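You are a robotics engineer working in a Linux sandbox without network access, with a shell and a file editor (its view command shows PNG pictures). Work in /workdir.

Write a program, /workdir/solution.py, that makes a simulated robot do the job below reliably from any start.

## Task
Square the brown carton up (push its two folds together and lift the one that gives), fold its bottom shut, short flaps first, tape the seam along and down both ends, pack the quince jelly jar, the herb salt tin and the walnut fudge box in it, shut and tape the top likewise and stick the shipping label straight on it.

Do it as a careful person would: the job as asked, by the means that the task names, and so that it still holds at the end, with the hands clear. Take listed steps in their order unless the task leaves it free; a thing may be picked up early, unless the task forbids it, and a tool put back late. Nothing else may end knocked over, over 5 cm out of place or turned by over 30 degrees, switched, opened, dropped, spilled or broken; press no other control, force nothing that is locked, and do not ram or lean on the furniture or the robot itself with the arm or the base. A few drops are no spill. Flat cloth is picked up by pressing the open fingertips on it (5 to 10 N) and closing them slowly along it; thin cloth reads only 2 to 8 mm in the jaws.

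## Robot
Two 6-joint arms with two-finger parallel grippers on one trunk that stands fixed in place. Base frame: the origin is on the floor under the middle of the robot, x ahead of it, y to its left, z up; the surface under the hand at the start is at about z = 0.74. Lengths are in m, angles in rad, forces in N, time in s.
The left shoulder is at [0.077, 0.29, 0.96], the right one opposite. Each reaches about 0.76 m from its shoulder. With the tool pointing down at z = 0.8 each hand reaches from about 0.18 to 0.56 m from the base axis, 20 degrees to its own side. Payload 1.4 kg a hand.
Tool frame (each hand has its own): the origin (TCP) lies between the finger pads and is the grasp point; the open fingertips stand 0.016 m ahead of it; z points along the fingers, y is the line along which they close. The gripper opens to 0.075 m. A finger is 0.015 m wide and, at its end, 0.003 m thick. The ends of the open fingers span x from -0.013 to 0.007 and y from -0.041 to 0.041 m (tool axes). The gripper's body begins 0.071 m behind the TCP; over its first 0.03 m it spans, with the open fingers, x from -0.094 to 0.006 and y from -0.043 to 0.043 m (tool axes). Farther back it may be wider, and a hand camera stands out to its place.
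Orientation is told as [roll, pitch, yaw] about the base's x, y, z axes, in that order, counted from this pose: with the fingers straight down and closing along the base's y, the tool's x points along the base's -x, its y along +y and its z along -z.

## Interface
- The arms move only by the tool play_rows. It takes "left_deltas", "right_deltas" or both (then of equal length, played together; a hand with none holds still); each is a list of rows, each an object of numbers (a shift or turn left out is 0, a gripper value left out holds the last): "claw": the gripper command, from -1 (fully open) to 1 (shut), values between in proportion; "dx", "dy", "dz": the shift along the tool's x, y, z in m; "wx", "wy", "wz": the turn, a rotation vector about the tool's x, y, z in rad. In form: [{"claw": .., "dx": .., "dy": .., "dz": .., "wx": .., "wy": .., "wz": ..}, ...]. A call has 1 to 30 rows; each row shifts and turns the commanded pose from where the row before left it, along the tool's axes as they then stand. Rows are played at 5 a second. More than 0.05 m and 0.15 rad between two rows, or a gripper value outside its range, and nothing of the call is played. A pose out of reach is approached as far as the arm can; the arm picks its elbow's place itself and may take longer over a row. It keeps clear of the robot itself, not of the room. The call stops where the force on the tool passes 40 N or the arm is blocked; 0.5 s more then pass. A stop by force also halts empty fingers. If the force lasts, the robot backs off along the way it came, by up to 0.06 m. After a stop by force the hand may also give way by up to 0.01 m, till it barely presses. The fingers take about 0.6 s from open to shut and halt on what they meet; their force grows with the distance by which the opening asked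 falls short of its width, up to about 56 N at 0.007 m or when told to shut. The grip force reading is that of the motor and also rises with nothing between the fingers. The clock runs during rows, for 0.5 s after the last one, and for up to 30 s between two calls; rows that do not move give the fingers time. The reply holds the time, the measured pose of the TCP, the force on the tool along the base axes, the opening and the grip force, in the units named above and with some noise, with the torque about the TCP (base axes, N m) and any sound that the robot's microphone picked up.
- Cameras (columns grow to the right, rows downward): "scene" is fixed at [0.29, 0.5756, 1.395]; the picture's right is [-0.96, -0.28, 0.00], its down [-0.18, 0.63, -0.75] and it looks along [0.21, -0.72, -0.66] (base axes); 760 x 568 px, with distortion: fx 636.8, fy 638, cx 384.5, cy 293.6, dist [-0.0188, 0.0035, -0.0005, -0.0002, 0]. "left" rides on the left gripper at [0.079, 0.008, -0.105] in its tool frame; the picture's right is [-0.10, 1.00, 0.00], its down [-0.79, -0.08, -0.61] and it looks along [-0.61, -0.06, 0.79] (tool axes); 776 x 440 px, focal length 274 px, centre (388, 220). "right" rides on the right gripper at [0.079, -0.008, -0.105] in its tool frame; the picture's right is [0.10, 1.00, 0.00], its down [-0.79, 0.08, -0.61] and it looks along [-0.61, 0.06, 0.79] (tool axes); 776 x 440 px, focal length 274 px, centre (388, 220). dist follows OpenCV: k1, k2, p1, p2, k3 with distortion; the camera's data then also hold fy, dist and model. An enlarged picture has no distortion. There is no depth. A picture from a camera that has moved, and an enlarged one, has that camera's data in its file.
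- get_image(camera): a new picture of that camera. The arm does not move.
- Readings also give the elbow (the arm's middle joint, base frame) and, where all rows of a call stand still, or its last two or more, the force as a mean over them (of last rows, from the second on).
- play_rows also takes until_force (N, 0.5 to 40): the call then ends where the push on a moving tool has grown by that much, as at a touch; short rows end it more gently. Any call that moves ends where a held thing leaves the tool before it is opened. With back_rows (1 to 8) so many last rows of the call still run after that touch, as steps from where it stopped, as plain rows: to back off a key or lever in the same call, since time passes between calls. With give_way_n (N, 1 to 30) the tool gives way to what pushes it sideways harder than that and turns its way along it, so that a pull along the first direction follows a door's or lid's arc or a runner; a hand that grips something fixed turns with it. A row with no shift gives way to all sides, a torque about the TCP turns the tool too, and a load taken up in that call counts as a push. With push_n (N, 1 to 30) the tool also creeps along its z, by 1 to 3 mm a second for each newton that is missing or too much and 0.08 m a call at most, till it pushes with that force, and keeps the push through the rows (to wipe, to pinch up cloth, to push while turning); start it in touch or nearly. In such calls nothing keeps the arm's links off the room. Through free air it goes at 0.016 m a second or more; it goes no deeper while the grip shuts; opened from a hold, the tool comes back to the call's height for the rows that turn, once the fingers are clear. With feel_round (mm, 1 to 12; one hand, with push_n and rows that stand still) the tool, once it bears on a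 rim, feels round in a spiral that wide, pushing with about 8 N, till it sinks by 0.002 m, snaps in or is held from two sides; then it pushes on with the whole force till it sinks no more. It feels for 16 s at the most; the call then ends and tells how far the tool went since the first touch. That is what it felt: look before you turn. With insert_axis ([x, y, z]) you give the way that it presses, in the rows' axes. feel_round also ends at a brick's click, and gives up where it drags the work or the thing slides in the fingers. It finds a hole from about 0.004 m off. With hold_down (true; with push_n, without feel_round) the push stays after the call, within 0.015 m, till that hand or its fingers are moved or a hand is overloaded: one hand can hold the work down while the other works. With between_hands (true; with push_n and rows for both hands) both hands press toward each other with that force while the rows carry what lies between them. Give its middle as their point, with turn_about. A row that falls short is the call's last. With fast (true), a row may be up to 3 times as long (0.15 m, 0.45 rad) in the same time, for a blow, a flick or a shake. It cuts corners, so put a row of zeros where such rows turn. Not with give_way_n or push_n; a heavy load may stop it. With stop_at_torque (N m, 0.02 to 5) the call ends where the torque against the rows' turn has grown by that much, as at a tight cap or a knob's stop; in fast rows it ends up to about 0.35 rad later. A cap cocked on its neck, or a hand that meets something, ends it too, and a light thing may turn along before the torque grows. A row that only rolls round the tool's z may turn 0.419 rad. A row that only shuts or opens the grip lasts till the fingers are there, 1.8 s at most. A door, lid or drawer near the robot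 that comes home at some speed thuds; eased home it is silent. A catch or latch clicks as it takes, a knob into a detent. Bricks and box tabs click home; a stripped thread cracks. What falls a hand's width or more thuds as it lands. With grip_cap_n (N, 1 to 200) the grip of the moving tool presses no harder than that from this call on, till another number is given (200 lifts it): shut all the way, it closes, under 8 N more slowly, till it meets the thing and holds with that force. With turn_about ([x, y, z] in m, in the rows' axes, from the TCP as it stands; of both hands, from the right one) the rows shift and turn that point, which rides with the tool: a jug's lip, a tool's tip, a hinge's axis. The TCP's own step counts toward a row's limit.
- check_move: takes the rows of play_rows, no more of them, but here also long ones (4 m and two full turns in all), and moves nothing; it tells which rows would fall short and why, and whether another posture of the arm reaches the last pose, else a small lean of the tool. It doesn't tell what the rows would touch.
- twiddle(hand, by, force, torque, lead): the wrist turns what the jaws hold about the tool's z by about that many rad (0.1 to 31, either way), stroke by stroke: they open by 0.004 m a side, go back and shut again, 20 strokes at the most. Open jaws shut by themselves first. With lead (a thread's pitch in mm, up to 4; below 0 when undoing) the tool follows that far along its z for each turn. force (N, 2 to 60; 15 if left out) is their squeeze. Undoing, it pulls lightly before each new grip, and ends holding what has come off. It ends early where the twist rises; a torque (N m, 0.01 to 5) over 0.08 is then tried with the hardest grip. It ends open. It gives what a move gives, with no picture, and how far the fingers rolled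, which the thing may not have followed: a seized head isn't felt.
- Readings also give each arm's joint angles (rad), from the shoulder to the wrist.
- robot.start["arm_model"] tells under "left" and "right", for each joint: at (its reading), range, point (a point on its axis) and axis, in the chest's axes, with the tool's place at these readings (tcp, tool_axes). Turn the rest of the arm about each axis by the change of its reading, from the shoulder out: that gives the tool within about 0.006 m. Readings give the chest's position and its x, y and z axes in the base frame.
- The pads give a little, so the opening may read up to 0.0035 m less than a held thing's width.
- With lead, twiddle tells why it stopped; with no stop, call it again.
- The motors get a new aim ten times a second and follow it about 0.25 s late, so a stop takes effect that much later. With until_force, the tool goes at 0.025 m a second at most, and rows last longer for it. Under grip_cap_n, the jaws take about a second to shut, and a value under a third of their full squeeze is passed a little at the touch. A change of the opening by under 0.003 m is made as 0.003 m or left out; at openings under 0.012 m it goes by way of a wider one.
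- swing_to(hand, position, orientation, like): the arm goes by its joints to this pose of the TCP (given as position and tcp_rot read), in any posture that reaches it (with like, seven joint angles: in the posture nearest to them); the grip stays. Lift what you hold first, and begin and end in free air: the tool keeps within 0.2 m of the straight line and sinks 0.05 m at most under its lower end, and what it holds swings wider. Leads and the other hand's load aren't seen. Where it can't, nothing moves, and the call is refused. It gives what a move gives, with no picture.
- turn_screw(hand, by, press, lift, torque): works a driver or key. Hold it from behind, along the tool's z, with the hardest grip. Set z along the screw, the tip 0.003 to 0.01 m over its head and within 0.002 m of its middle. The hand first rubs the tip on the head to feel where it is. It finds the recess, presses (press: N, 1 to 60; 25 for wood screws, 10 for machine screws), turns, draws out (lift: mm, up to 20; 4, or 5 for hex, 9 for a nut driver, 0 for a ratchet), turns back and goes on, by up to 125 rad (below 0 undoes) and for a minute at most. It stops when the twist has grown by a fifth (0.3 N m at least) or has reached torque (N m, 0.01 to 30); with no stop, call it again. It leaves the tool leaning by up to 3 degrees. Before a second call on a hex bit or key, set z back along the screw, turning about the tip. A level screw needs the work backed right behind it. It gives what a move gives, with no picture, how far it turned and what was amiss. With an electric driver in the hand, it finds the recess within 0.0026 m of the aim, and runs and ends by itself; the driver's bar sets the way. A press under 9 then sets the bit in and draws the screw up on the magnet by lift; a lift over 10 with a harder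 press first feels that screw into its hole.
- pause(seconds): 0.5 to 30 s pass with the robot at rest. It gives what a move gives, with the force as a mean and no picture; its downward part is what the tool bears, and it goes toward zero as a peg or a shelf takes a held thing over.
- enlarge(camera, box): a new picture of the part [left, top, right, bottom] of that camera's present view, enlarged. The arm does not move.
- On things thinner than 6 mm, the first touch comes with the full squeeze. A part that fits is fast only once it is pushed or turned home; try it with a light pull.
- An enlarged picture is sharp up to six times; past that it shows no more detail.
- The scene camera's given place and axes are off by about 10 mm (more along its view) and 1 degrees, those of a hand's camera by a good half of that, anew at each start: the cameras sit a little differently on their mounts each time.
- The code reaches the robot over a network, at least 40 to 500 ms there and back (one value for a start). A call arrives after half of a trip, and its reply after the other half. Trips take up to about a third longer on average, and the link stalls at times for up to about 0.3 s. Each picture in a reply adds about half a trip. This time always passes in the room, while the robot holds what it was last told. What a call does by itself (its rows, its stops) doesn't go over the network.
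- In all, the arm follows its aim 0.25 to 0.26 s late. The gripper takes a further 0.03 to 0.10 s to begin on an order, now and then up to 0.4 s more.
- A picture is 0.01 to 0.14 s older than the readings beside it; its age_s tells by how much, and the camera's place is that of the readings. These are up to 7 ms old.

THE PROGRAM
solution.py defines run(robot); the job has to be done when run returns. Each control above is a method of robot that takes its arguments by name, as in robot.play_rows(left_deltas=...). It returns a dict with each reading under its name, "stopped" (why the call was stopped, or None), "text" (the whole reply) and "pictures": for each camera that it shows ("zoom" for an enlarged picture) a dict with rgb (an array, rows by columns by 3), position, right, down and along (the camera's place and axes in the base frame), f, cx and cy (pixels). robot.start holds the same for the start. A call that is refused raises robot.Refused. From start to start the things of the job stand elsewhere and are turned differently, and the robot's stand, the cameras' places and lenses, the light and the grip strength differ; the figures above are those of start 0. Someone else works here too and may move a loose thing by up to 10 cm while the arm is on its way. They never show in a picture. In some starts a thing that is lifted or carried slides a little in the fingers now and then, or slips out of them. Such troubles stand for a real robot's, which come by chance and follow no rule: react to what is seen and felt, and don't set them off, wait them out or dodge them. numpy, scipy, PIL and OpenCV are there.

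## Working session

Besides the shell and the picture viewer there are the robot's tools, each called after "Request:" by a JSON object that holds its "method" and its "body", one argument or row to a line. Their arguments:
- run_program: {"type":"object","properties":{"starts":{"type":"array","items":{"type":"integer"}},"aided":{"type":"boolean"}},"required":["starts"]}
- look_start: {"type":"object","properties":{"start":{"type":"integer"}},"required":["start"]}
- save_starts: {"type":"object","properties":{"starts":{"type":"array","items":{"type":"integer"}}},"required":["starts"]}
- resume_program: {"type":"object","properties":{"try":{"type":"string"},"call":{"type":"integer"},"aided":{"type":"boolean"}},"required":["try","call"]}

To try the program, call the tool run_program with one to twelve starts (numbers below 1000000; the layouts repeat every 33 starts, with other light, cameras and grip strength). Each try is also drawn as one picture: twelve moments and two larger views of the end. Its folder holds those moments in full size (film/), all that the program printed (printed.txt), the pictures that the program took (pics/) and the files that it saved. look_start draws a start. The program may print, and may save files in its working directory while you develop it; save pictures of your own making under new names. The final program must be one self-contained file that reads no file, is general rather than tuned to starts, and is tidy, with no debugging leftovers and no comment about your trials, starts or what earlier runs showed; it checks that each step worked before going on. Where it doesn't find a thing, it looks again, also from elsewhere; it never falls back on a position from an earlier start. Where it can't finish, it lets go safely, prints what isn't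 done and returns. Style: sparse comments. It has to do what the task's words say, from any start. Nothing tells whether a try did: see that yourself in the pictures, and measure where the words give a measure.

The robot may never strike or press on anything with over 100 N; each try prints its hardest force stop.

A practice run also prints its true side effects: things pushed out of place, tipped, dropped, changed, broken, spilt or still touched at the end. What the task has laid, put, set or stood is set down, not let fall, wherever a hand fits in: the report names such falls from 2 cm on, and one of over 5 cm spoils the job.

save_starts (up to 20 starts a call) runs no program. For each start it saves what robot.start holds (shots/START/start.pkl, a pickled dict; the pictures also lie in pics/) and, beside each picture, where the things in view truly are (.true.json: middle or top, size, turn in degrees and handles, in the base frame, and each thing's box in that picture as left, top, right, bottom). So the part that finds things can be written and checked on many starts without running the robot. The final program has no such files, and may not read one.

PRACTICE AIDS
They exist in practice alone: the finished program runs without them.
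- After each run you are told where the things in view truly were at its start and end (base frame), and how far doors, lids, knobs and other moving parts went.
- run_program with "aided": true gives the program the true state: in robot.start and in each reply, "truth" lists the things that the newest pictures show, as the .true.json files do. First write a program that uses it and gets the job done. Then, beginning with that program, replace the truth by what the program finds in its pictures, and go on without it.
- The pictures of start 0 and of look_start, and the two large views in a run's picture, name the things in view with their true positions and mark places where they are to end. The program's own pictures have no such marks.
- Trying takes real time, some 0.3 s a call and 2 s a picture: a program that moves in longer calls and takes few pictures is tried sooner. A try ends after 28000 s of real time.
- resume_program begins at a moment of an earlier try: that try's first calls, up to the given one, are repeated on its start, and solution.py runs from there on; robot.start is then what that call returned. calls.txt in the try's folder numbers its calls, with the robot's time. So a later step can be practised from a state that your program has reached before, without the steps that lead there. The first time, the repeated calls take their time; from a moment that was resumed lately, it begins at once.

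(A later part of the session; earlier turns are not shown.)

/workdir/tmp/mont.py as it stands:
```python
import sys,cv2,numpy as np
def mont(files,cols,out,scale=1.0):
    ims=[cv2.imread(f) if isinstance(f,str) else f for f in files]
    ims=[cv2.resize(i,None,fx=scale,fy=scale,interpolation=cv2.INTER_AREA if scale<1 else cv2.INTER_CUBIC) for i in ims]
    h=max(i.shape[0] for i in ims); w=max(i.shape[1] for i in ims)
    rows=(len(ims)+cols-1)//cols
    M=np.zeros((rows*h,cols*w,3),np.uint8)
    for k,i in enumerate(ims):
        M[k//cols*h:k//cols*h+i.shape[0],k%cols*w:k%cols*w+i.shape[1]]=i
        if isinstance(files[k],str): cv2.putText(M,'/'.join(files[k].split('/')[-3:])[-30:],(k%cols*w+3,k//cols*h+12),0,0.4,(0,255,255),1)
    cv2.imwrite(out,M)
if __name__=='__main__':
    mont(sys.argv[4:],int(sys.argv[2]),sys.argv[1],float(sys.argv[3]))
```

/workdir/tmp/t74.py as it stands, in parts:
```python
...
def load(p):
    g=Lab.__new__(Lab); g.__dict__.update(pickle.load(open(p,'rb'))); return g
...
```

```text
truly, at the start (base frame, m): brown carton middle [0.436, -0.164, 0.742], turned -112.0 degrees; quince jelly jar middle [0.376, 0.045, 0.777], turned -97.0 degrees; brown carton inside top [0.392, -0.147, 0.816], turned -112.0 degrees; herb salt tin middle [0.426, 0.15, 0.77], turned -55.0 degrees; walnut fudge box middle [0.309, 0.15, 0.758], turned 83.0 degrees; shipping label middle [0.548, 0.061, 0.815], turned -106.0 degrees; brown carton front bottom flap middle [0.353, -0.131, 0.742], turned to 0.0 degrees (shut 90.0, open 0.0); brown carton left bottom flap middle [0.368, -0.102, 0.748], turned to 0.0 degrees (shut 90.0, open 0.0); brown carton back bottom flap middle [0.299, -0.265, 0.751], turned to 0.0 degrees (shut 90.0, open 0.0); brown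 carton left wall middle [0.448, -0.134, 0.748], turned to 2.0 degrees (shut 90.0, open 0.0); brown carton right bottom flap middle [0.29, -0.297, 0.744], turned to -0.0 degrees (shut 90.0, open 0.0); brown carton back wall middle [0.382, -0.299, 0.751], turned to 178.0 degrees (shut 90.0, open 0.0); brown carton right wall middle [0.37, -0.329, 0.744], turned to 2.0 degrees (shut 90.0, open 0.0); brown carton left top flap middle [0.528, -0.166, 0.748], turned to 0.0 degrees (shut 90.0, open 0.0); brown carton front top flap middle [0.52, -0.198, 0.742], turned to 0.0 degrees (shut 90.0, open 0.0); brown carton back top flap middle [0.466, -0.332, 0.751], turned to 0.0 degrees (shut 90.0, open 0.0)
truly, at the end (base frame, m): brown carton middle [0.432, -0.251, 0.795], turned 131.0 degrees; shipping label middle [0.516, -0.179, 0.85], turned -138.0 degrees; brown carton front top flap middle [0.46, -0.227, 0.848], turned to 90.2 degrees (shut 90.0, open 0.0); brown carton right top flap middle [0.441, -0.148, 0.844], turned to 89.9 degrees (shut 90.0, open 0.0); brown carton right wall middle [0.416, -0.121, 0.795], turned to 89.0 degrees (shut 90.0, open 0.0); brown carton back top flap middle [0.514, -0.176, 0.848], turned to 90.2 degrees (shut 90.0, open 0.0); brown carton left top flap middle [0.533, -0.254, 0.844], turned to 89.9 degrees (shut 90.0, open 0.0); brown carton front bottom flap middle [0.46, -0.227, 0.742], turned to 90.0 degrees (shut 90.0, open 0.0); brown carton left wall middle [0.558, -0.281, 0.795], turned to 89.0 degrees (shut 90.0, open 0.0); brown carton back wall middle [0.542, -0.151, 0.795], turned to 91.0 degrees (shut 90.0, open 0.0)
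truly, parts that move: brown carton front bottom flap turns from 90 (shut) to 0 (open) degrees: 0 at the start, -17.2 to 90.3 on the way, 90 at the end; brown carton left bottom flap turns from 90 (shut) to 0 (open) degrees: 0 at the start, 0 to 144.9 on the way, 89.7 at the end; brown carton back bottom flap turns from 90 (shut) to 0 (open) degrees: 0 at the start, -16.6 to 90.4 on the way, 90 at the end; brown carton left wall turns from 90 (shut) to 0 (open) degrees: 2 at the start, 2 to 135 on the way, 89 at the end; brown carton right bottom flap turns from 90 (shut) to 0 (open) degrees: -0 at the start, -0 to 139 on the way, 89.7 at the end; brown carton back wall turns from 90 (shut) to 0 (open) degrees: 178 at the start, 45 to 178 on the way, 91 at the end; brown carton right wall turns from 90 (shut) to 0 (open) degrees: 2 at the start, 2 to 135 on the way, 89 at the end; brown carton left top flap turns from 90 (shut) to 0 (open) degrees: 0 at the start, -1.4 to 148.5 on the way, 89.9 at the end
The carton is packed, taped and labelled.

start 306: the program ran to its end; ended at 1108 s after 608 calls; force stops 0; side effects: none; picture: runs/124_start306/film.png
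truly, at the start (base frame, m): brown carton middle [0.469, -0.104, 0.742], turned -73.0 degrees; quince jelly jar middle [0.448, 0.169, 0.777], turned -86.0 degrees; brown carton inside top [0.424, -0.118, 0.816], turned -73.0 degrees; herb salt tin middle [0.439, 0.277, 0.77], turned -107.0 degrees; walnut fudge box middle [0.339, 0.168, 0.758], turned 47.0 degrees; shipping label middle [0.557, 0.213, 0.815], turned -127.0 degrees; brown carton left bottom flap middle [0.377, -0.098, 0.748], turned to 0.0 degrees (shut 90.0, open 0.0); brown carton front bottom flap middle [0.383, -0.13, 0.742], turned to 0.0 degrees (shut 90.0, open 0.0); brown carton left wall middle [0.46, -0.073, 0.748], turned to 2.0 degrees (shut 90.0, open 0.0); brown carton back bottom flap middle [0.424, -0.269, 0.751], turned to 0.0 degrees (shut 90.0, open 0.0); brown carton left top flap middle [0.543, -0.049, 0.748], turned to 0.0 degrees (shut 90.0, open 0.0); brown carton back wall middle [0.51, -0.243, 0.751], turned to 178.0 degrees (shut 90.0, open 0.0); brown carton front top flap middle [0.556, -0.079, 0.742], turned to 0.0 degrees (shut 90.0, open 0.0); brown carton back top flap middle [0.597, -0.218, 0.751], turned to 0.0 degrees (shut 90.0, open 0.0); red tape gun middle [0.469, -0.437, 0.769], turned 23.0 degrees; label stand middle [0.581, 0.195, 0.777], turned -127.0 degrees
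truly, at the end (base frame, m): brown carton middle [0.432, -0.251, 0.795], turned 131.0 degrees; walnut fudge box middle [0.511, -0.174, 0.765], turned 129.0 degrees; shipping label middle [0.515, -0.177, 0.85], turned -140.0 degrees; brown carton front top flap middle [0.46, -0.227, 0.848], turned to 90.2 degrees (shut 90.0, open 0.0); brown carton right top flap middle [0.442, -0.148, 0.844], turned to 90.0 degrees (shut 90.0, open 0.0); brown carton right wall middle [0.417, -0.12, 0.795], turned to 88.9 degrees (shut 90.0, open 0.0); brown carton back top flap middle [0.515, -0.176, 0.848], turned to 90.3 degrees (shut 90.0, open 0.0); brown carton left top flap middle [0.532, -0.255, 0.844], turned to 90.0 degrees (shut 90.0, open 0.0); brown carton front bottom flap middle [0.46, -0.227, 0.742], turned to 90.0 degrees (shut 90.0, open 0.0); brown carton left wall middle [0.557, -0.282, 0.795], turned to 88.9 degrees (shut 90.0, open 0.0); brown carton back wall middle [0.543, -0.152, 0.795], turned to 91.1 degrees (shut 90.0, open 0.0); red tape gun middle [0.466, -0.436, 0.769], turned 23.0 degrees
truly, parts that move: brown carton left bottom flap turns from 90 (shut) to 0 (open) degrees: 0 at the start, 0 to 140.5 on the way, 89.7 at the end; brown carton front bottom flap turns from 90 (shut) to 0 (open) degrees: 0 at the start, -15 to 90.3 on the way, 90 at the end; brown carton left wall turns from 90 (shut) to 0 (open) degrees: 2 at the start, 2 to 135 on the way, 88.9 at the end; brown carton back bottom flap turns from 90 (shut) to 0 (open) degrees: 0 at the start, -18.7 to 90.4 on the way, 90 at the end; brown carton left top flap turns from 90 (shut) to 0 (open) degrees: 0 at the start, -1.2 to 142.4 on the way, 90 at the end; brown carton back wall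 turns from 90 (shut) to 0 (open) degrees: 178 at the start, 45 to 178 on the way, 91.1 at the end; brown carton front top flap turns from 90 (shut) to 0 (open) degrees: 0 at the start, -0.9 to 90.3 on the way, 90.2 at the end; brown carton back top flap turns from 90 (shut) to 0 (open) degrees: 0 at the start, -0.5 to 90.3 on the way, 90.3 at the end
The carton is packed, taped and labelled.

start 308: the program ran to its end; ended at 1044 s after 622 calls; force stops 0; side effects: none; picture: runs/124_start308/film.png
truly, at the start (base frame, m): brown carton middle [0.408, -0.154, 0.742], turned -63.0 degrees; quince jelly jar middle [0.406, 0.098, 0.777], turned -67.0 degrees; brown carton inside top [0.366, -0.175, 0.816], turned -63.0 degrees; herb salt tin middle [0.418, 0.211, 0.77], turned -56.0 degrees; walnut fudge box middle [0.269, 0.144, 0.758], turned -151.0 degrees; shipping label middle [0.539, 0.139, 0.815], turned -92.0 degrees; brown carton left bottom flap middle [0.316, -0.164, 0.748], turned to 0.0 degrees (shut 90.0, open 0.0); brown carton front bottom flap middle [0.327, -0.195, 0.742], turned to 0.0 degrees (shut 90.0, open 0.0); brown carton left wall middle [0.393, -0.125, 0.748], turned to 2.0 degrees (shut 90.0, open 0.0); brown carton left top flap middle [0.47, -0.086, 0.748], turned to 0.0 degrees (shut 90.0, open 0.0); brown carton back bottom flap middle [0.393, -0.324, 0.751], turned to 0.0 degrees (shut 90.0, open 0.0); brown carton front top flap middle [0.488, -0.113, 0.742], turned to 0.0 degrees (shut 90.0, open 0.0); brown carton back wall middle [0.473, -0.283, 0.751], turned to 178.0 degrees (shut 90.0, open 0.0); brown carton right bottom flap middle [0.411, -0.351, 0.744], turned to -0.0 degrees (shut 90.0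, open 0.0); brown carton back top flap middle [0.553, -0.243, 0.751], turned to 0.0 degrees (shut 90.0, open 0.0); red tape gun middle [0.445, -0.483, 0.769], turned -1.0 degrees
truly, at the end (base frame, m): brown carton middle [0.43, -0.253, 0.795], turned 132.0 degrees; shipping label middle [0.51, -0.182, 0.85], turned -139.0 degrees; brown carton front top flap middle [0.457, -0.228, 0.848], turned to 90.2 degrees (shut 90.0, open 0.0); brown carton right top flap middle [0.438, -0.15, 0.844], turned to 89.9 degrees (shut 90.0, open 0.0); brown carton right wall middle [0.412, -0.123, 0.795], turned to 88.9 degrees (shut 90.0, open 0.0); brown carton back top flap middle [0.511, -0.176, 0.848], turned to 90.2 degrees (shut 90.0, open 0.0); brown carton left top flap middle [0.531, -0.254, 0.844], turned to 89.9 degrees (shut 90.0, open 0.0); brown carton front bottom flap middle [0.457, -0.228, 0.742], turned to 90.0 degrees (shut 90.0, open 0.0); brown carton back wall middle [0.538, -0.151, 0.795], turned to 91.1 degrees (shut 90.0, open 0.0); brown carton left wall middle [0.556, -0.281, 0.795], turned to 88.9 degrees (shut 90.0, open 0.0)
truly, parts that move: brown carton left bottom flap turns from 90 (shut) to 0 (open) degrees: 0 at the start, 0 to 142.3 on the way, 89.7 at the end; brown carton front bottom flap turns from 90 (shut) to 0 (open) degrees: 0 at the start, -19.9 to 90 on the way, 90 at the end; brown carton left wall turns from 90 (shut) to 0 (open) degrees: 2 at the start, 2 to 135 on the way, 88.9 at the end; brown carton left top flap turns from 90 (shut) to 0 (open) degrees: 0 at the start, -1.1 to 140.9 on the way, 89.9 at the end; brown carton back bottom flap turns from 90 (shut) to 0 (open) degrees: 0 at the start, -16.2 to 90.4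 on the way, 90 at the end; brown carton front top flap turns from 90 (shut) to 0 (open) degrees: 0 at the start, -2.7 to 90.3 on the way, 90.2 at the end; brown carton back wall turns from 90 (shut) to 0 (open) degrees: 178 at the start, 45 to 178 on the way, 91.1 at the end; brown carton right bottom flap turns from 90 (shut) to 0 (open) degrees: -0 at the start, -0 to 147.2 on the way, 89.7 at the end
The carton is packed, taped and labelled.

start 310: the program ran to its end; ended at 1271 s after 655 calls; force stops 0; side effects: none; picture: runs/124_start310/film.png
truly, at the start (base frame, m): brown carton middle [0.44, -0.147, 0.742], turned -117.0 degrees; quince jelly jar middle [0.431, 0.08, 0.777], turned -86.0 degrees; brown carton inside top [0.397, -0.126, 0.816], turned -117.0 degrees; herb salt tin middle [0.446, 0.167, 0.77], turned -89.0 degrees; walnut fudge box middle [0.323, 0.119, 0.758], turned -41.0 degrees; shipping label middle [0.547, 0.043, 0.815], turned -81.0 degrees; brown carton back bottom flap middle [0.294, -0.236, 0.751], turned to 0.0 degrees (shut 90.0, open 0.0); brown carton front bottom flap middle [0.359, -0.107, 0.742], turned to 0.0 degrees (shut 90.0, open 0.0); brown carton left bottom flap middle [0.377, -0.079, 0.748], turned to 0.0 degrees (shut 90.0, open 0.0); brown carton right bottom flap middle [0.283, -0.267, 0.744], turned to -0.0 degrees (shut 90.0, open 0.0); brown carton back wall middle [0.375, -0.277, 0.751], turned to 178.0 degrees (shut 90.0, open 0.0); brown carton left wall middle [0.454, -0.118, 0.748], turned to 2.0 degrees (shut 90.0, open 0.0); brown carton right wall middle [0.36, -0.306, 0.744], turned to 2.0 degrees (shut 90.0, open 0.0); brown carton back top flap middle [0.455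, -0.317, 0.751], turned to 0.0 degrees (shut 90.0, open 0.0); brown carton front top flap middle [0.52, -0.187, 0.742], turned to 0.0 degrees (shut 90.0, open 0.0); brown carton left top flap middle [0.531, -0.156, 0.748], turned to 0.0 degrees (shut 90.0, open 0.0)
truly, at the end (base frame, m): brown carton middle [0.431, -0.255, 0.795], turned 132.0 degrees; shipping label middle [0.511, -0.183, 0.85], turned -138.0 degrees; brown carton front top flap middle [0.458, -0.23, 0.848], turned to 90.2 degrees (shut 90.0, open 0.0); brown carton right top flap middle [0.439, -0.151, 0.844], turned to 90.0 degrees (shut 90.0, open 0.0); brown carton right wall middle [0.414, -0.124, 0.795], turned to 88.3 degrees (shut 90.0, open 0.0); brown carton back top flap middle [0.511, -0.177, 0.848], turned to 90.3 degrees (shut 90.0, open 0.0); brown carton left top flap middle [0.531, -0.256, 0.844], turned to 90.0 degrees (shut 90.0, open 0.0); brown carton front bottom flap middle [0.458, -0.23, 0.742], turned to 90.0 degrees (shut 90.0, open 0.0); brown carton back wall middle [0.539, -0.152, 0.795], turned to 91.7 degrees (shut 90.0, open 0.0); brown carton left wall middle [0.556, -0.283, 0.795], turned to 88.3 degrees (shut 90.0, open 0.0)
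truly, parts that move: brown carton back bottom flap turns from 90 (shut) to 0 (open) degrees: 0 at the start, -16.2 to 90.3 on the way, 90 at the end; brown carton front bottom flap turns from 90 (shut) to 0 (open) degrees: 0 at the start, -17.3 to 90.3 on the way, 90 at the end; brown carton left bottom flap turns from 90 (shut) to 0 (open) degrees: 0 at the start, 0 to 143.1 on the way, 89.7 at the end; brown carton right bottom flap turns from 90 (shut) to 0 (open) degrees: -0 at the start, -0 to 146.4 on the way, 89.7 at the end; brown carton back wall turns from 90 (shut) to 0 (open) degrees: 178 at the start, 45 to 178 on the way, 91.7 at the end; brown carton left wall turns from 90 (shut) to 0 (open) degrees: 2 at the start, 2 to 135 on the way, 88.3 at the end; brown carton right wall turns from 90 (shut) to 0 (open) degrees: 2 at the start, 2 to 135 on the way, 88.3 at the end; brown carton back top flap turns from 90 (shut) to 0 (open) degrees: 0 at the start, -0.1 to 90.3 on the way, 90.3 at the end
Starting afresh, since the arm was stopped (stopped in row 4 (left hand): the held thing left the tool; the commanded pose is now the measured one).
Starting afresh, since the tape does not catch on the wall.
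The carton is packed, taped and labelled.

start 312: the program ran to its end; ended at 1126 s after 610 calls; force stops 0; side effects: none; picture: runs/124_start312/film.png
truly, at the start (base frame, m): quince jelly jar middle [0.504, 0.052, 0.777], turned -75.0 degrees; brown carton inside top [0.446, -0.109, 0.816], turned -116.0 degrees; herb salt tin middle [0.504, 0.151, 0.77], turned -79.0 degrees; walnut fudge box middle [0.406, 0.082, 0.758], turned -73.0 degrees; shipping label middle [0.616, 0.069, 0.815], turned -98.0 degrees; brown carton back bottom flap middle [0.344, -0.22, 0.751], turned to 0.0 degrees (shut 90.0, open 0.0); brown carton right bottom flap middle [0.334, -0.252, 0.744], turned to -0.0 degrees (shut 90.0, open 0.0); brown carton back wall middle [0.425, -0.26, 0.751], turned to 178.0 degrees (shut 90.0, open 0.0); brown carton right wall middle [0.411, -0.289, 0.744], turned to 2.0 degrees (shut 90.0, open 0.0); brown carton front bottom flap middle [0.407, -0.09, 0.742], turned to 0.0 degrees (shut 90.0, open 0.0); brown carton left bottom flap middle [0.425, -0.062, 0.748], turned to 0.0 degrees (shut 90.0, open 0.0); brown carton left wall middle [0.503, -0.1, 0.748], turned to 2.0 degrees (shut 90.0, open 0.0); brown carton back top flap middle [0.506, -0.299, 0.751], turned to 0.0 degrees (shut 90.0, open 0.0); brown carton right top flap middle [0.489, -0.326, 0.744], turned to -0.0 degrees (shut 90.0, open 0.0); brown carton front top flap middle [0.569, -0.168, 0.742], turned to 0.0 degrees (shut 90.0, open 0.0); brown carton left top flap middle [0.58, -0.137, 0.748], turned to 0.0 degrees (shut 90.0, open 0.0)
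truly, at the end (base frame, m): brown carton middle [0.433, -0.247, 0.795], turned 132.0 degrees; shipping label middle [0.513, -0.172, 0.85], turned -140.0 degrees; brown carton front top flap middle [0.46, -0.222, 0.848], turned to 90.2 degrees (shut 90.0, open 0.0); brown carton right top flap middle [0.44, -0.143, 0.844], turned to 90.0 degrees (shut 90.0, open 0.0); brown carton right wall middle [0.414, -0.116, 0.795], turned to 88.2 degrees (shut 90.0, open 0.0); brown carton back top flap middle [0.512, -0.168, 0.848], turned to 90.3 degrees (shut 90.0, open 0.0); brown carton left top flap middle [0.533, -0.247, 0.844], turned to 90.0 degrees (shut 90.0, open 0.0); brown carton front bottom flap middle [0.46, -0.222, 0.742], turned to 90.0 degrees (shut 90.0, open 0.0); brown carton left wall middle [0.559, -0.274, 0.795], turned to 88.2 degrees (shut 90.0, open 0.0); brown carton back wall middle [0.54, -0.143, 0.795], turned to 91.8 degrees (shut 90.0, open 0.0)
truly, parts that move: brown carton back bottom flap turns from 90 (shut) to 0 (open) degrees: 0 at the start, -16.5 to 90.4 on the way, 90 at the end; brown carton right bottom flap turns from 90 (shut) to 0 (open) degrees: -0 at the start, -0 to 146.4 on the way, 89.7 at the end; brown carton back wall turns from 90 (shut) to 0 (open) degrees: 178 at the start, 45.7 to 178 on the way, 91.8 at the end; brown carton right wall turns from 90 (shut) to 0 (open) degrees: 2 at the start, 2 to 134.3 on the way, 88.2 at the end; brown carton front bottom flap turns from 90 (shut) to 0 (open) degrees: 0 at the start, -18.7 to 90.2 on the way, 90 at the end; brown carton left bottom flap turns from 90 (shut) to 0 (open) degrees: 0 at the start, 0 to 142.9 on the way, 89.7 at the end; brown carton left wall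 turns from 90 (shut) to 0 (open) degrees: 2 at the start, 2 to 134.3 on the way, 88.2 at the end; brown carton back top flap turns from 90 (shut) to 0 (open) degrees: 0 at the start, -0.4 to 90.3 on the way, 90.3 at the end
The carton is packed, taped and labelled.

start 314: the program ran to its end; ended at 973 s after 590 calls; force stops 0; side effects: none; picture: runs/124_start314/film.png
truly, at the start (base frame, m): brown carton middle [0.475, -0.179, 0.742], turned -75.0 degrees; quince jelly jar middle [0.468, 0.086, 0.777], turned -88.0 degrees; brown carton inside top [0.43, -0.191, 0.816], turned -75.0 degrees; herb salt tin middle [0.442, 0.177, 0.77], turned -105.0 degrees; walnut fudge box middle [0.319, 0.128, 0.758], turned 90.0 degrees; shipping label middle [0.57, 0.093, 0.815], turned -81.0 degrees; brown carton left bottom flap middle [0.383, -0.169, 0.748], turned to 0.0 degrees (shut 90.0, open 0.0); brown carton front bottom flap middle [0.388, -0.202, 0.742], turned to 0.0 degrees (shut 90.0, open 0.0); brown carton left wall middle [0.467, -0.147, 0.748], turned to 2.0 degrees (shut 90.0, open 0.0); brown carton back bottom flap middle [0.425, -0.342, 0.751], turned to 0.0 degrees (shut 90.0, open 0.0); brown carton back wall middle [0.512, -0.319, 0.751], turned to 178.0 degrees (shut 90.0, open 0.0); brown carton left top flap middle [0.55, -0.125, 0.748], turned to 0.0 degrees (shut 90.0, open 0.0); brown carton front top flap middle [0.562, -0.156, 0.742], turned to 0.0 degrees (shut 90.0, open 0.0); brown carton back top flap middle [0.599, -0.296, 0.751], turned to 0.0 degrees (shut 90.0, open 0.0); red tape gun middle [0.5, -0.485, 0.769], turned -10.0 degrees
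truly, at the end (base frame, m): brown carton middle [0.437, -0.253, 0.795], turned 132.0 degrees; walnut fudge box middle [0.514, -0.181, 0.765], turned -44.0 degrees; shipping label middle [0.521, -0.182, 0.85], turned -140.0 degrees; brown carton front top flap middle [0.464, -0.228, 0.848], turned to 90.2 degrees (shut 90.0, open 0.0); brown carton right top flap middle [0.444, -0.15, 0.844], turned to 90.0 degrees (shut 90.0, open 0.0); brown carton right wall middle [0.419, -0.123, 0.795], turned to 88.9 degrees (shut 90.0, open 0.0); brown carton back top flap middle [0.518, -0.176, 0.848], turned to 90.3 degrees (shut 90.0, open 0.0); brown carton left top flap middle [0.538, -0.254, 0.844], turned to 90.0 degrees (shut 90.0, open 0.0); brown carton right bottom flap middle [0.444, -0.15, 0.745], turned to 89.7 degrees (shut 90.0, open 0.0); brown carton back wall middle [0.545, -0.151, 0.795], turned to 91.1 degrees (shut 90.0, open 0.0); brown carton left wall middle [0.563, -0.281, 0.795], turned to 88.9 degrees (shut 90.0, open 0.0)
truly, parts that move: brown carton left bottom flap turns from 90 (shut) to 0 (open) degrees: 0 at the start, 0 to 143.4 on the way, 89.7 at the end; brown carton front bottom flap turns from 90 (shut) to 0 (open) degrees: 0 at the start, -17.5 to 90.3 on the way, 90 at the end; brown carton left wall turns from 90 (shut) to 0 (open) degrees: 2 at the start, 2 to 135 on the way, 88.9 at the end; brown carton back bottom flap turns from 90 (shut) to 0 (open) degrees: 0 at the start, -15.8 to 90.4 on the way, 90 at the end; brown carton back wall turns from 90 (shut) to 0 (open) degrees: 178 at the start, 45 to 178 on the way, 91.1 at the end; brown carton left top flap turns from 90 (shut) to 0 (open) degrees: 0 at the start, -1.2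 to 142.9 on the way, 90 at the end; brown carton front top flap turns from 90 (shut) to 0 (open) degrees: 0 at the start, -0.5 to 90.4 on the way, 90.2 at the end; brown carton back top flap turns from 90 (shut) to 0 (open) degrees: 0 at the start, -1 to 90.3 on the way, 90.3 at the end
The carton is packed, taped and labelled.

start 316: the program ran to its end; ended at 926 s after 572 calls; force stops 0; side effects: none; picture: runs/124_start316/film.png
truly, at the start (base frame, m): brown carton middle [0.467, -0.061, 0.742], turned -87.0 degrees; quince jelly jar middle [0.457, 0.126, 0.777], turned -108.0 degrees; brown carton inside top [0.42, -0.063, 0.816], turned -87.0 degrees; herb salt tin middle [0.437, 0.228, 0.77], turned -90.0 degrees; walnut fudge box middle [0.331, 0.201, 0.758], turned -79.0 degrees; shipping label middle [0.564, 0.148, 0.815], turned -81.0 degrees; brown carton left bottom flap middle [0.379, -0.032, 0.748], turned to 0.0 degrees (shut 90.0, open 0.0); brown carton front bottom flap middle [0.377, -0.065, 0.742], turned to 0.0 degrees (shut 90.0, open 0.0); brown carton back bottom flap middle [0.384, -0.21, 0.751], turned to 0.0 degrees (shut 90.0, open 0.0); brown carton right bottom flap middle [0.389, -0.242, 0.744], turned to -0.0 degrees (shut 90.0, open 0.0); brown carton left wall middle [0.465, -0.028, 0.748], turned to 2.0 degrees (shut 90.0, open 0.0); brown carton back wall middle [0.474, -0.205, 0.751], turned to 178.0 degrees (shut 90.0, open 0.0); brown carton right wall middle [0.475, -0.238, 0.744], turned to 2.0 degrees (shut 90.0, open 0.0); brown carton left top flap middle [0.552, -0.024, 0.748], turned to 0.0 degrees (shut 90.0, open 0.0); brown carton front top flap middle [0.557, -0.056, 0.742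], turned to 0.0 degrees (shut 90.0, open 0.0); brown carton back top flap middle [0.564, -0.201, 0.751], turned to 0.0 degrees (shut 90.0, open 0.0)
truly, at the end (base frame, m): brown carton middle [0.429, -0.251, 0.795], turned 133.0 degrees; shipping label middle [0.512, -0.175, 0.85], turned -140.0 degrees; brown carton front top flap middle [0.456, -0.226, 0.848], turned to 90.2 degrees (shut 90.0, open 0.0); brown carton right top flap middle [0.435, -0.147, 0.844], turned to 90.0 degrees (shut 90.0, open 0.0); brown carton right wall middle [0.41, -0.121, 0.795], turned to 88.4 degrees (shut 90.0, open 0.0); brown carton back top flap middle [0.508, -0.172, 0.848], turned to 90.3 degrees (shut 90.0, open 0.0); brown carton left top flap middle [0.529, -0.251, 0.844], turned to 90.0 degrees (shut 90.0, open 0.0); brown carton front bottom flap middle [0.456, -0.226, 0.742], turned to 90.0 degrees (shut 90.0, open 0.0); brown carton left wall middle [0.555, -0.277, 0.795], turned to 88.4 degrees (shut 90.0, open 0.0); brown carton back wall middle [0.535, -0.147, 0.795], turned to 91.6 degrees (shut 90.0, open 0.0); red tape gun middle [0.507, -0.383, 0.769], turned -3.0 degrees
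truly, parts that move: brown carton left bottom flap turns from 90 (shut) to 0 (open) degrees: 0 at the start, 0 to 145.7 on the way, 89.7 at the end; brown carton front bottom flap turns from 90 (shut) to 0 (open) degrees: 0 at the start, -15.5 to 90.3 on the way, 90 at the end; brown carton back bottom flap turns from 90 (shut) to 0 (open) degrees: 0 at the start, -18.3 to 90.3 on the way, 90 at the end; brown carton right bottom flap turns from 90 (shut) to 0 (open) degrees: -0 at the start, -0 to 140.9 on the way, 89.7 at the end; brown carton left wall turns from 90 (shut) to 0 (open) degrees: 2 at the start, 2 to 135 on the way, 88.4 at the end; brown carton back wall turns from 90 (shut) to 0 (open) degrees: 178 at the start, 45 to 178 on the way, 91.6 at the end; brown carton right wall turns from 90 (shut) to 0 (open) degrees: 2 at the start, 2 to 135 on the way, 88.4 at the end; brown carton left top flap turns from 90 (shut) to 0 (open) degrees: 0 at the start, -1.5 to 149.9 on the way, 90 at the end
The carton is packed, taped and labelled.

start 318: the program ran to its end; ended at 1122 s after 617 calls; force stops 0; side effects: none; picture: runs/124_start318/film.png
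truly, at the start (base frame, m): brown carton middle [0.419, -0.021, 0.742], turned -63.0 degrees; quince jelly jar middle [0.451, 0.168, 0.777], turned -97.0 degrees; brown carton inside top [0.377, -0.043, 0.816], turned -63.0 degrees; herb salt tin middle [0.447, 0.286, 0.77], turned -112.0 degrees; walnut fudge box middle [0.327, 0.249, 0.758], turned -121.0 degrees; shipping label middle [0.565, 0.207, 0.815], turned -87.0 degrees; brown carton left bottom flap middle [0.328, -0.032, 0.748], turned to 0.0 degrees (shut 90.0, open 0.0); brown carton front bottom flap middle [0.339, -0.063, 0.742], turned to 0.0 degrees (shut 90.0, open 0.0); brown carton left wall middle [0.404, 0.008, 0.748], turned to 2.0 degrees (shut 90.0, open 0.0); brown carton back bottom flap middle [0.406, -0.191, 0.751], turned to 0.0 degrees (shut 90.0, open 0.0); brown carton left top flap middle [0.481, 0.047, 0.748], turned to 0.0 degrees (shut 90.0, open 0.0); brown carton front top flap middle [0.499, 0.02, 0.742], turned to 0.0 degrees (shut 90.0, open 0.0); brown carton back wall middle [0.486, -0.15, 0.751], turned to 178.0 degrees (shut 90.0, open 0.0); brown carton right bottom flap middle [0.424, -0.219, 0.744], turned to -0.0 degrees (shut 90.0, open 0.0); brown carton right wall middle [0.501, -0.179, 0.744], turned to 2.0 degrees (shut 90.0, open 0.0); label stand middle [0.594, 0.208, 0.777], turned -87.0 degrees
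truly, at the end (base frame, m): brown carton middle [0.503, -0.196, 0.795], turned 147.0 degrees; shipping label middle [0.526, -0.161, 0.85], turned -122.0 degrees; brown carton right top flap middle [0.483, -0.094, 0.844], turned to 89.9 degrees (shut 90.0, open 0.0); brown carton front top flap middle [0.523, -0.165, 0.848], turned to 90.2 degrees (shut 90.0, open 0.0); red tape gun middle [0.45, -0.345, 0.769], turned 9.0 degrees; brown carton right wall middle [0.451, -0.075, 0.795], turned to 88.4 degrees (shut 90.0, open 0.0); brown carton back top flap middle [0.56, -0.1, 0.848], turned to 90.2 degrees (shut 90.0, open 0.0); brown carton left top flap middle [0.6, -0.171, 0.844], turned to 89.9 degrees (shut 90.0, open 0.0)
truly, parts that move: brown carton left bottom flap turns from 90 (shut) to 0 (open) degrees: 0 at the start, 0 to 144.7 on the way, 89.7 at the end; brown carton front bottom flap turns from 90 (shut) to 0 (open) degrees: 0 at the start, -14 to 90.3 on the way, 90 at the end; brown carton left wall turns from 90 (shut) to 0 (open) degrees: 2 at the start, 2 to 135 on the way, 88.4 at the end; brown carton back bottom flap turns from 90 (shut) to 0 (open) degrees: 0 at the start, -19.1 to 90.3 on the way, 90 at the end; brown carton left top flap turns from 90 (shut) to 0 (open) degrees: 0 at the start, -1.4 to 145.2 on the way, 89.9 at the end; brown carton front top flap turns from 90 (shut) to 0 (open) degrees: 0 at the start, -2.7 to 90.3 on the way, 90.2 at the end; brown carton back wall turns from 90 (shut) to 0 (open) degrees: 178 at the start, 45 to 178 on the way, 91.6 at the end; brown carton right bottom flap turns from 90 (shut) to 0 (open) degrees: -0 at the start, -0 to 137.5 on the way, 89.7 at the end
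The carton is packed, taped and labelled.

start 320: the program ran to its end; ended at 1241 s after 592 calls; force stops 0; side effects: none; picture: runs/124_start320/film.png
truly, at the start (base frame, m): brown carton middle [0.543, -0.111, 0.742], turned -108.0 degrees; quince jelly jar middle [0.519, 0.063, 0.777], turned -106.0 degrees; brown carton inside top [0.498, -0.096, 0.816], turned -108.0 degrees; herb salt tin middle [0.54, 0.164, 0.77], turned -62.0 degrees; walnut fudge box middle [0.432, 0.134, 0.758], turned -95.0 degrees; shipping label middle [0.681, 0.127, 0.815], turned -122.0 degrees; brown carton back bottom flap middle [0.413, -0.22, 0.751], turned to 0.0 degrees (shut 90.0, open 0.0); brown carton front bottom flap middle [0.458, -0.083, 0.742], turned to 0.0 degrees (shut 90.0, open 0.0); brown carton left bottom flap middle [0.471, -0.053, 0.748], turned to 0.0 degrees (shut 90.0, open 0.0); brown carton right bottom flap middle [0.406, -0.253, 0.744], turned to -0.0 degrees (shut 90.0, open 0.0); brown carton back wall middle [0.498, -0.248, 0.751], turned to 178.0 degrees (shut 90.0, open 0.0); brown carton left wall middle [0.553, -0.08, 0.748], turned to 2.0 degrees (shut 90.0, open 0.0); brown carton back top flap middle [0.584, -0.276, 0.751], turned to 0.0 degrees (shut 90.0, open 0.0); brown carton front top flap middle [0.629, -0.139, 0.742], turned to 0.0 degrees (shut 90.0, open 0.0); brown carton left top flap middle [0.635, -0.106, 0.748], turned to 0.0 degrees (shut 90.0, open 0.0)
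truly, at the end (base frame, m): brown carton middle [0.435, -0.254, 0.795], turned 133.0 degrees; walnut fudge box middle [0.505, -0.176, 0.765], turned 135.0 degrees; shipping label middle [0.512, -0.179, 0.85], turned -136.0 degrees; brown carton front top flap middle [0.462, -0.229, 0.848], turned to 90.2 degrees (shut 90.0, open 0.0); brown carton right top flap middle [0.441, -0.151, 0.844], turned to 90.0 degrees (shut 90.0, open 0.0); brown carton right wall middle [0.415, -0.124, 0.795], turned to 88.9 degrees (shut 90.0, open 0.0); brown carton back top flap middle [0.515, -0.175, 0.848], turned to 90.3 degrees (shut 90.0, open 0.0); brown carton left top flap middle [0.536, -0.253, 0.844], turned to 90.0 degrees (shut 90.0, open 0.0); brown carton right bottom flap middle [0.441, -0.151, 0.745], turned to 89.7 degrees (shut 90.0, open 0.0); brown carton back wall middle [0.541, -0.15, 0.795], turned to 91.1 degrees (shut 90.0, open 0.0); brown carton left wall middle [0.562, -0.28, 0.795], turned to 88.9 degrees (shut 90.0, open 0.0)
truly, parts that move: brown carton back bottom flap turns from 90 (shut) to 0 (open) degrees: 0 at the start, -15.8 to 90.3 on the way, 90 at the end; brown carton front bottom flap turns from 90 (shut) to 0 (open) degrees: 0 at the start, -18.6 to 90.3 on the way, 90 at the end; brown carton left bottom flap turns from 90 (shut) to 0 (open) degrees: 0 at the start, 0 to 141.1 on the way, 89.7 at the end; brown carton right bottom flap turns from 90 (shut) to 0 (open) degrees: -0 at the start, -0 to 146.5 on the way, 89.7 at the end; brown carton back wall turns from 90 (shut) to 0 (open) degrees: 178 at the start, 45 to 178 on the way, 91.1 at the end; brown carton left wall turns from 90 (shut) to 0 (open) degrees: 2 at the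 start, 2 to 135 on the way, 88.9 at the end; brown carton back top flap turns from 90 (shut) to 0 (open) degrees: 0 at the start, -0.4 to 90.3 on the way, 90.3 at the end; brown carton front top flap turns from 90 (shut) to 0 (open) degrees: 0 at the start, -0.1 to 90.3 on the way, 90.2 at the end
The carton is packed, taped and labelled.
```

```bash
cd /workdir && cat tmp/ends.py && python tmp/ends.py 124 298:.429,-.248,132 321:.429,-.254,131 302:.43,-.251,132 304:.432,-.251,131 306:.432,-.251,131 308:.43,-.253,132 && cp tmp/m.png tmp/ma.png && python tmp/ends.py 124 310:.431,-.255,132 312:.433,-.247,132 314:.437,-.253,132 316:.429,-.251,133 318:.503,-.196,147 320:.435,-.254,133 && cp tmp/m.png tmp/mb.png; ls runs/124_start310/film
```

```text
"""crops of both end walls and the lid from a run's last pictures: ends.py run start:x,y,yaw ..."""
import sys,glob,json,numpy as np,cv2
run=sys.argv[1]; tiles=[]
for a in sys.argv[2:]:
    s,rest=a.split(':'); x,y,yaw=map(float,rest.split(',')); t=np.radians(yaw)
    u=np.array([np.cos(t),np.sin(t),0]); v=np.array([np.sin(t),-np.cos(t),0])
    c=np.array([x,y,.795])+v*.0745
    fs=sorted(glob.glob(f'runs/{run}_start{s}/pics/*.json')); n=int(fs[-1].split('/')[-1][:3])
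    fs=[f for f in fs if int(f.split('/')[-1][:3])>n-85]
    row=[]
    for p,nrm in ((c+u*.107,u),(c-u*.107,-u),(c+[0,0,.055],np.array([0,0,1.]))):
        best=(0,None)
        for f in (fs if nrm[2]<.5 else [f for f in fs if int(f.split('/')[-1][:3])>n-30]):
            j=json.load(open(f)); e=np.array(j['position']); d=p-e; z=d@j['along']
            if z<.1: continue
            im=cv2.imread(f[:-4]+'png'); h,w=im.shape[:2]
            px=j['cx']+j['f']*(d@j['right'])/z; py=j['cy']+j['f']*(d@j['down'])/z
            r=j['f']*(.085 if nrm[2]<.5 else .14)/z
            if not(r*.5<px<w-r*.5 and r*.5<py<h-r*.5): continue
            k=-(d@nrm)/np.linalg.norm(d)
            q=k*k*min(j['f']/z,1200)*(im[int(py)-5:int(py)+5,int(px)-5:int(px)+5].mean()>45)
            if k>0 and q>best[0]: best=(q,(im,px,py,r,f))
        tile=np.zeros((250,250,3),np.uint8)
        if best[1]:
            im,px,py,r,f=best[1]; k=125/r
            tile=cv2.warpAffine(im,np.array([[k,0,125-k*px],[0,k,125-k*py]]),(250,250),flags=cv2.INTER_CUBIC)
            cv2.putText(tile,s+' '+f.split('/')[-1][:-5],(2,12),0,.42,(0,255,255),1)
        row.append(tile)
    tiles.append(np.hstack(row))
if len(tiles)%2: tiles.append(0*tiles[0])
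cv2.imwrite('tmp/m.png',np.vstack([np.hstack(tiles[i:i+2]) for i in range(0,len(tiles),2)]))
00_0s.png
01_39s.png
02_87s.png
03_154s.png
04_221s.png
05_307s.png
06_429s.png
07_587s.png
08_807s.png
09_947s.png
10_1111s.png
11_1271s.png
```

View /workdir/tmp/ma.png

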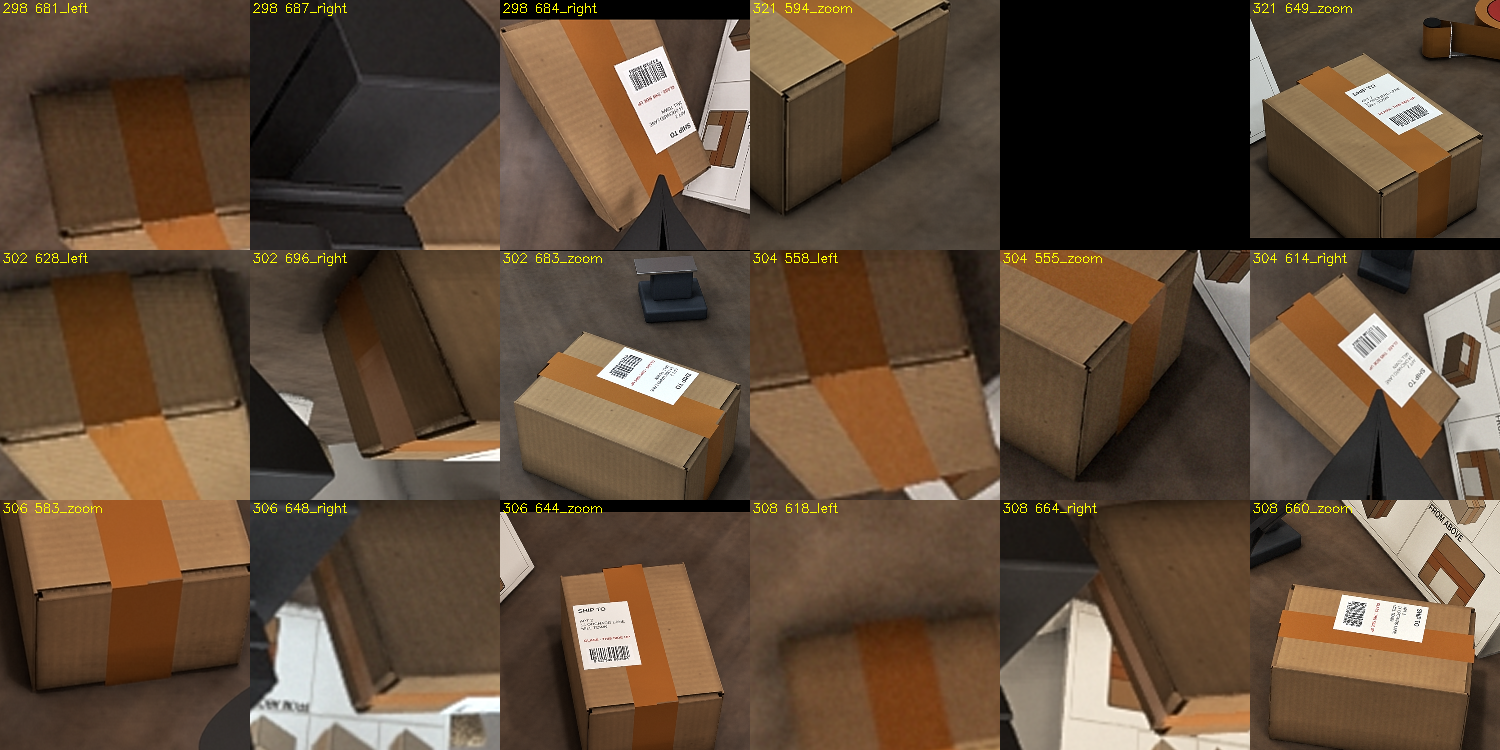

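View /workdir/tmp/mb.png

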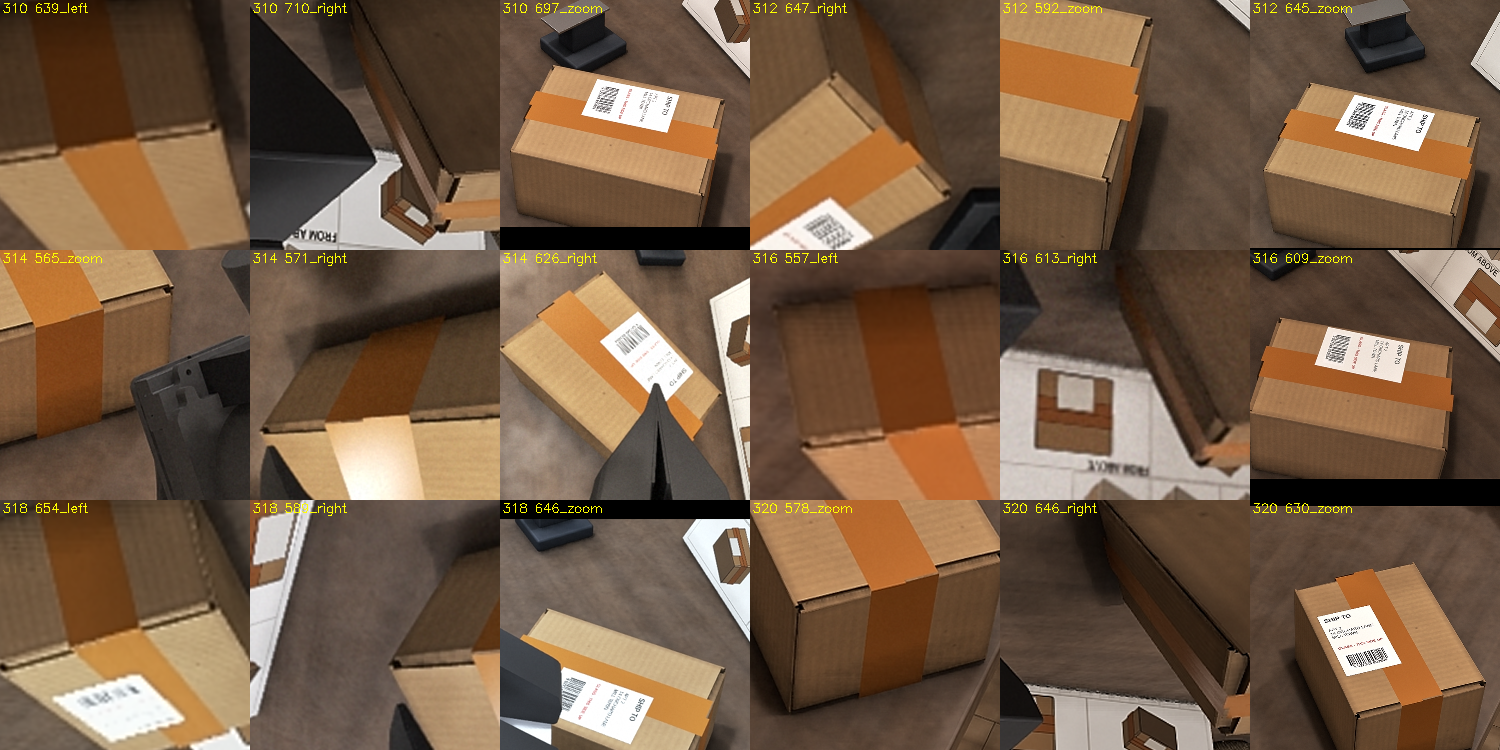

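```bash
cd /workdir && cat > tmp/inside.py <<'EOF'
"""the last picture of each run that shows the goods in the open carton"""
import sys,glob,json,numpy as np,cv2
run=sys.argv[1]; tiles=[]
def proj(j,p):
    d=p-np.array(j['position']); z=d@j['along']; return j['cx']+j['f']*(d@j['right'])/z, j['cy']+j['f']*(d@j['down'])/z, z, d
def tile_of(f,px,py,r,s):
    k=125/r; t=cv2.warpAffine(cv2.imread(f[:-4]+'png'),np.array([[k,0,125-k*px],[0,k,125-k*py]]),(250,250),flags=cv2.INTER_CUBIC)
    cv2.putText(t,s+' '+f.split('/')[-1][:-5],(2,12),0,.42,(0,255,255),1); return t
for s in sys.argv[2:]:
    fs=sorted(glob.glob(f'runs/{run}_start{s}/pics/*.json')); n=int(fs[-1].split('/')[-1][:3]); c=[]
    for f in fs:
        if not n-260<int(f.split('/')[-1][:3])<n-90: continue
        j=json.load(open(f)); px,py,z,d=proj(j,np.array([.485,-.2,.81]))
        if z<.1 or -d[2]/np.linalg.norm(d)<.6: continue
        t=tile_of(f,px,py,j['f']*.15/z,s); h=cv2.cvtColor(t[50:200,50:200],cv2.COLOR_BGR2HSV).astype(int)
        purple=((h[...,0]>120)&(h[...,0]<150)&(h[...,1]>90)&(h[...,2]>30)).sum(); gold=((h[...,0]>19)&(h[...,0]<32)&(h[...,1]>110)&(h[...,2]>110)).sum()
        grey=((h[...,1]<45)&(h[...,2]>110)).sum()
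        c.append((int(f.split('/')[-1][:3]),purple,gold,grey,t))
    good=[x for x in c if x[1]>15 or (x[2]>150 and x[3]>150)] or c
    good=sorted(good,key=lambda x:-(min(x[1],200)*2+min(x[2],400)+min(x[3],500)))[:2]
    tiles+=[g[-1] for g in good]+[np.zeros((250,250,3),np.uint8)]*(2-len(good))
cv2.imwrite('tmp/ma.png',np.vstack([np.hstack(tiles[i:i+6]) for i in range(0,len(tiles),6)]))
EOF
python tmp/inside.py 124 298 321 302 304 306 308 310 312 314 316 318 320; for s in 298 321; do ls runs/124_start$s/pics | grep png | tail -26 | tr '\n' ' '; echo; done
```

```text
555_right.png 557_right.png 563_right.png 565_right.png 569_right.png 619_right.png 620_zoom.png 621_left.png 622_zoom.png 623_left.png 626_right.png 629_zoom.png 630_left.png 632_left.png 640_zoom.png 641_left.png 643_right.png 646_right.png 648_zoom.png 649_left.png 680_zoom.png 681_left.png 682_right.png 684_right.png 687_right.png 697_right.png 
528_zoom.png 529_left.png 530_right.png 533_right.png 536_right.png 538_right.png 543_right.png 593_right.png 594_zoom.png 595_left.png 596_zoom.png 597_left.png 600_right.png 603_zoom.png 604_left.png 606_left.png 614_zoom.png 615_left.png 617_right.png 619_zoom.png 620_left.png 649_zoom.png 650_left.png 651_right.png 653_right.png 663_right.png 
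```

View /workdir/tmp/ma.png

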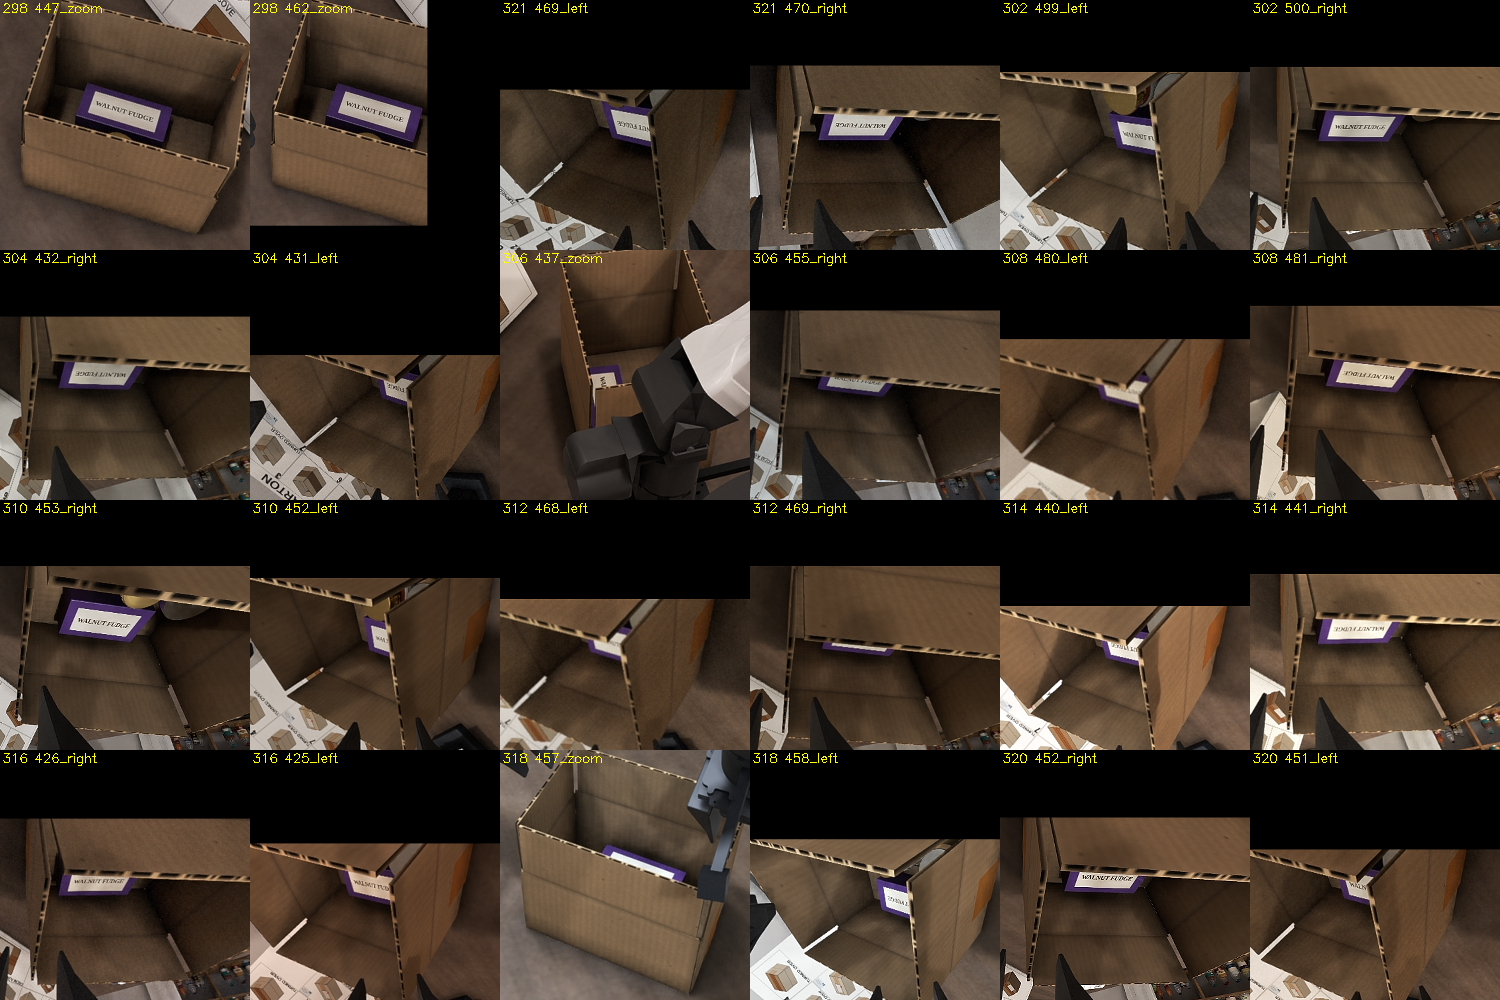

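```bash
cd /workdir && python - <<'EOF'
import glob,cv2,numpy as np
T=[]
for s in (298,321,302,304,306,308,310,312,314,316,318,320):
    im=cv2.imread(sorted(glob.glob(f'runs/124_start{s}/film/11_*'))[0]); im=cv2.resize(im,(480,int(480*im.shape[0]/im.shape[1])),interpolation=cv2.INTER_AREA)
    cv2.putText(im,str(s),(4,18),0,.6,(0,255,255),2); T.append(im)
cv2.imwrite('tmp/ma.png',np.vstack([np.hstack(T[i:i+4]) for i in range(0,12,4)]))
EOF
python tmp/mont.py tmp/mb.png 2 0.8 runs/124_start298/pics/626_right.png runs/124_start298/pics/622_zoom.png runs/124_start321/pics/600_right.png runs/124_start321/pics/596_zoom.png
```

```text
(no output)
```

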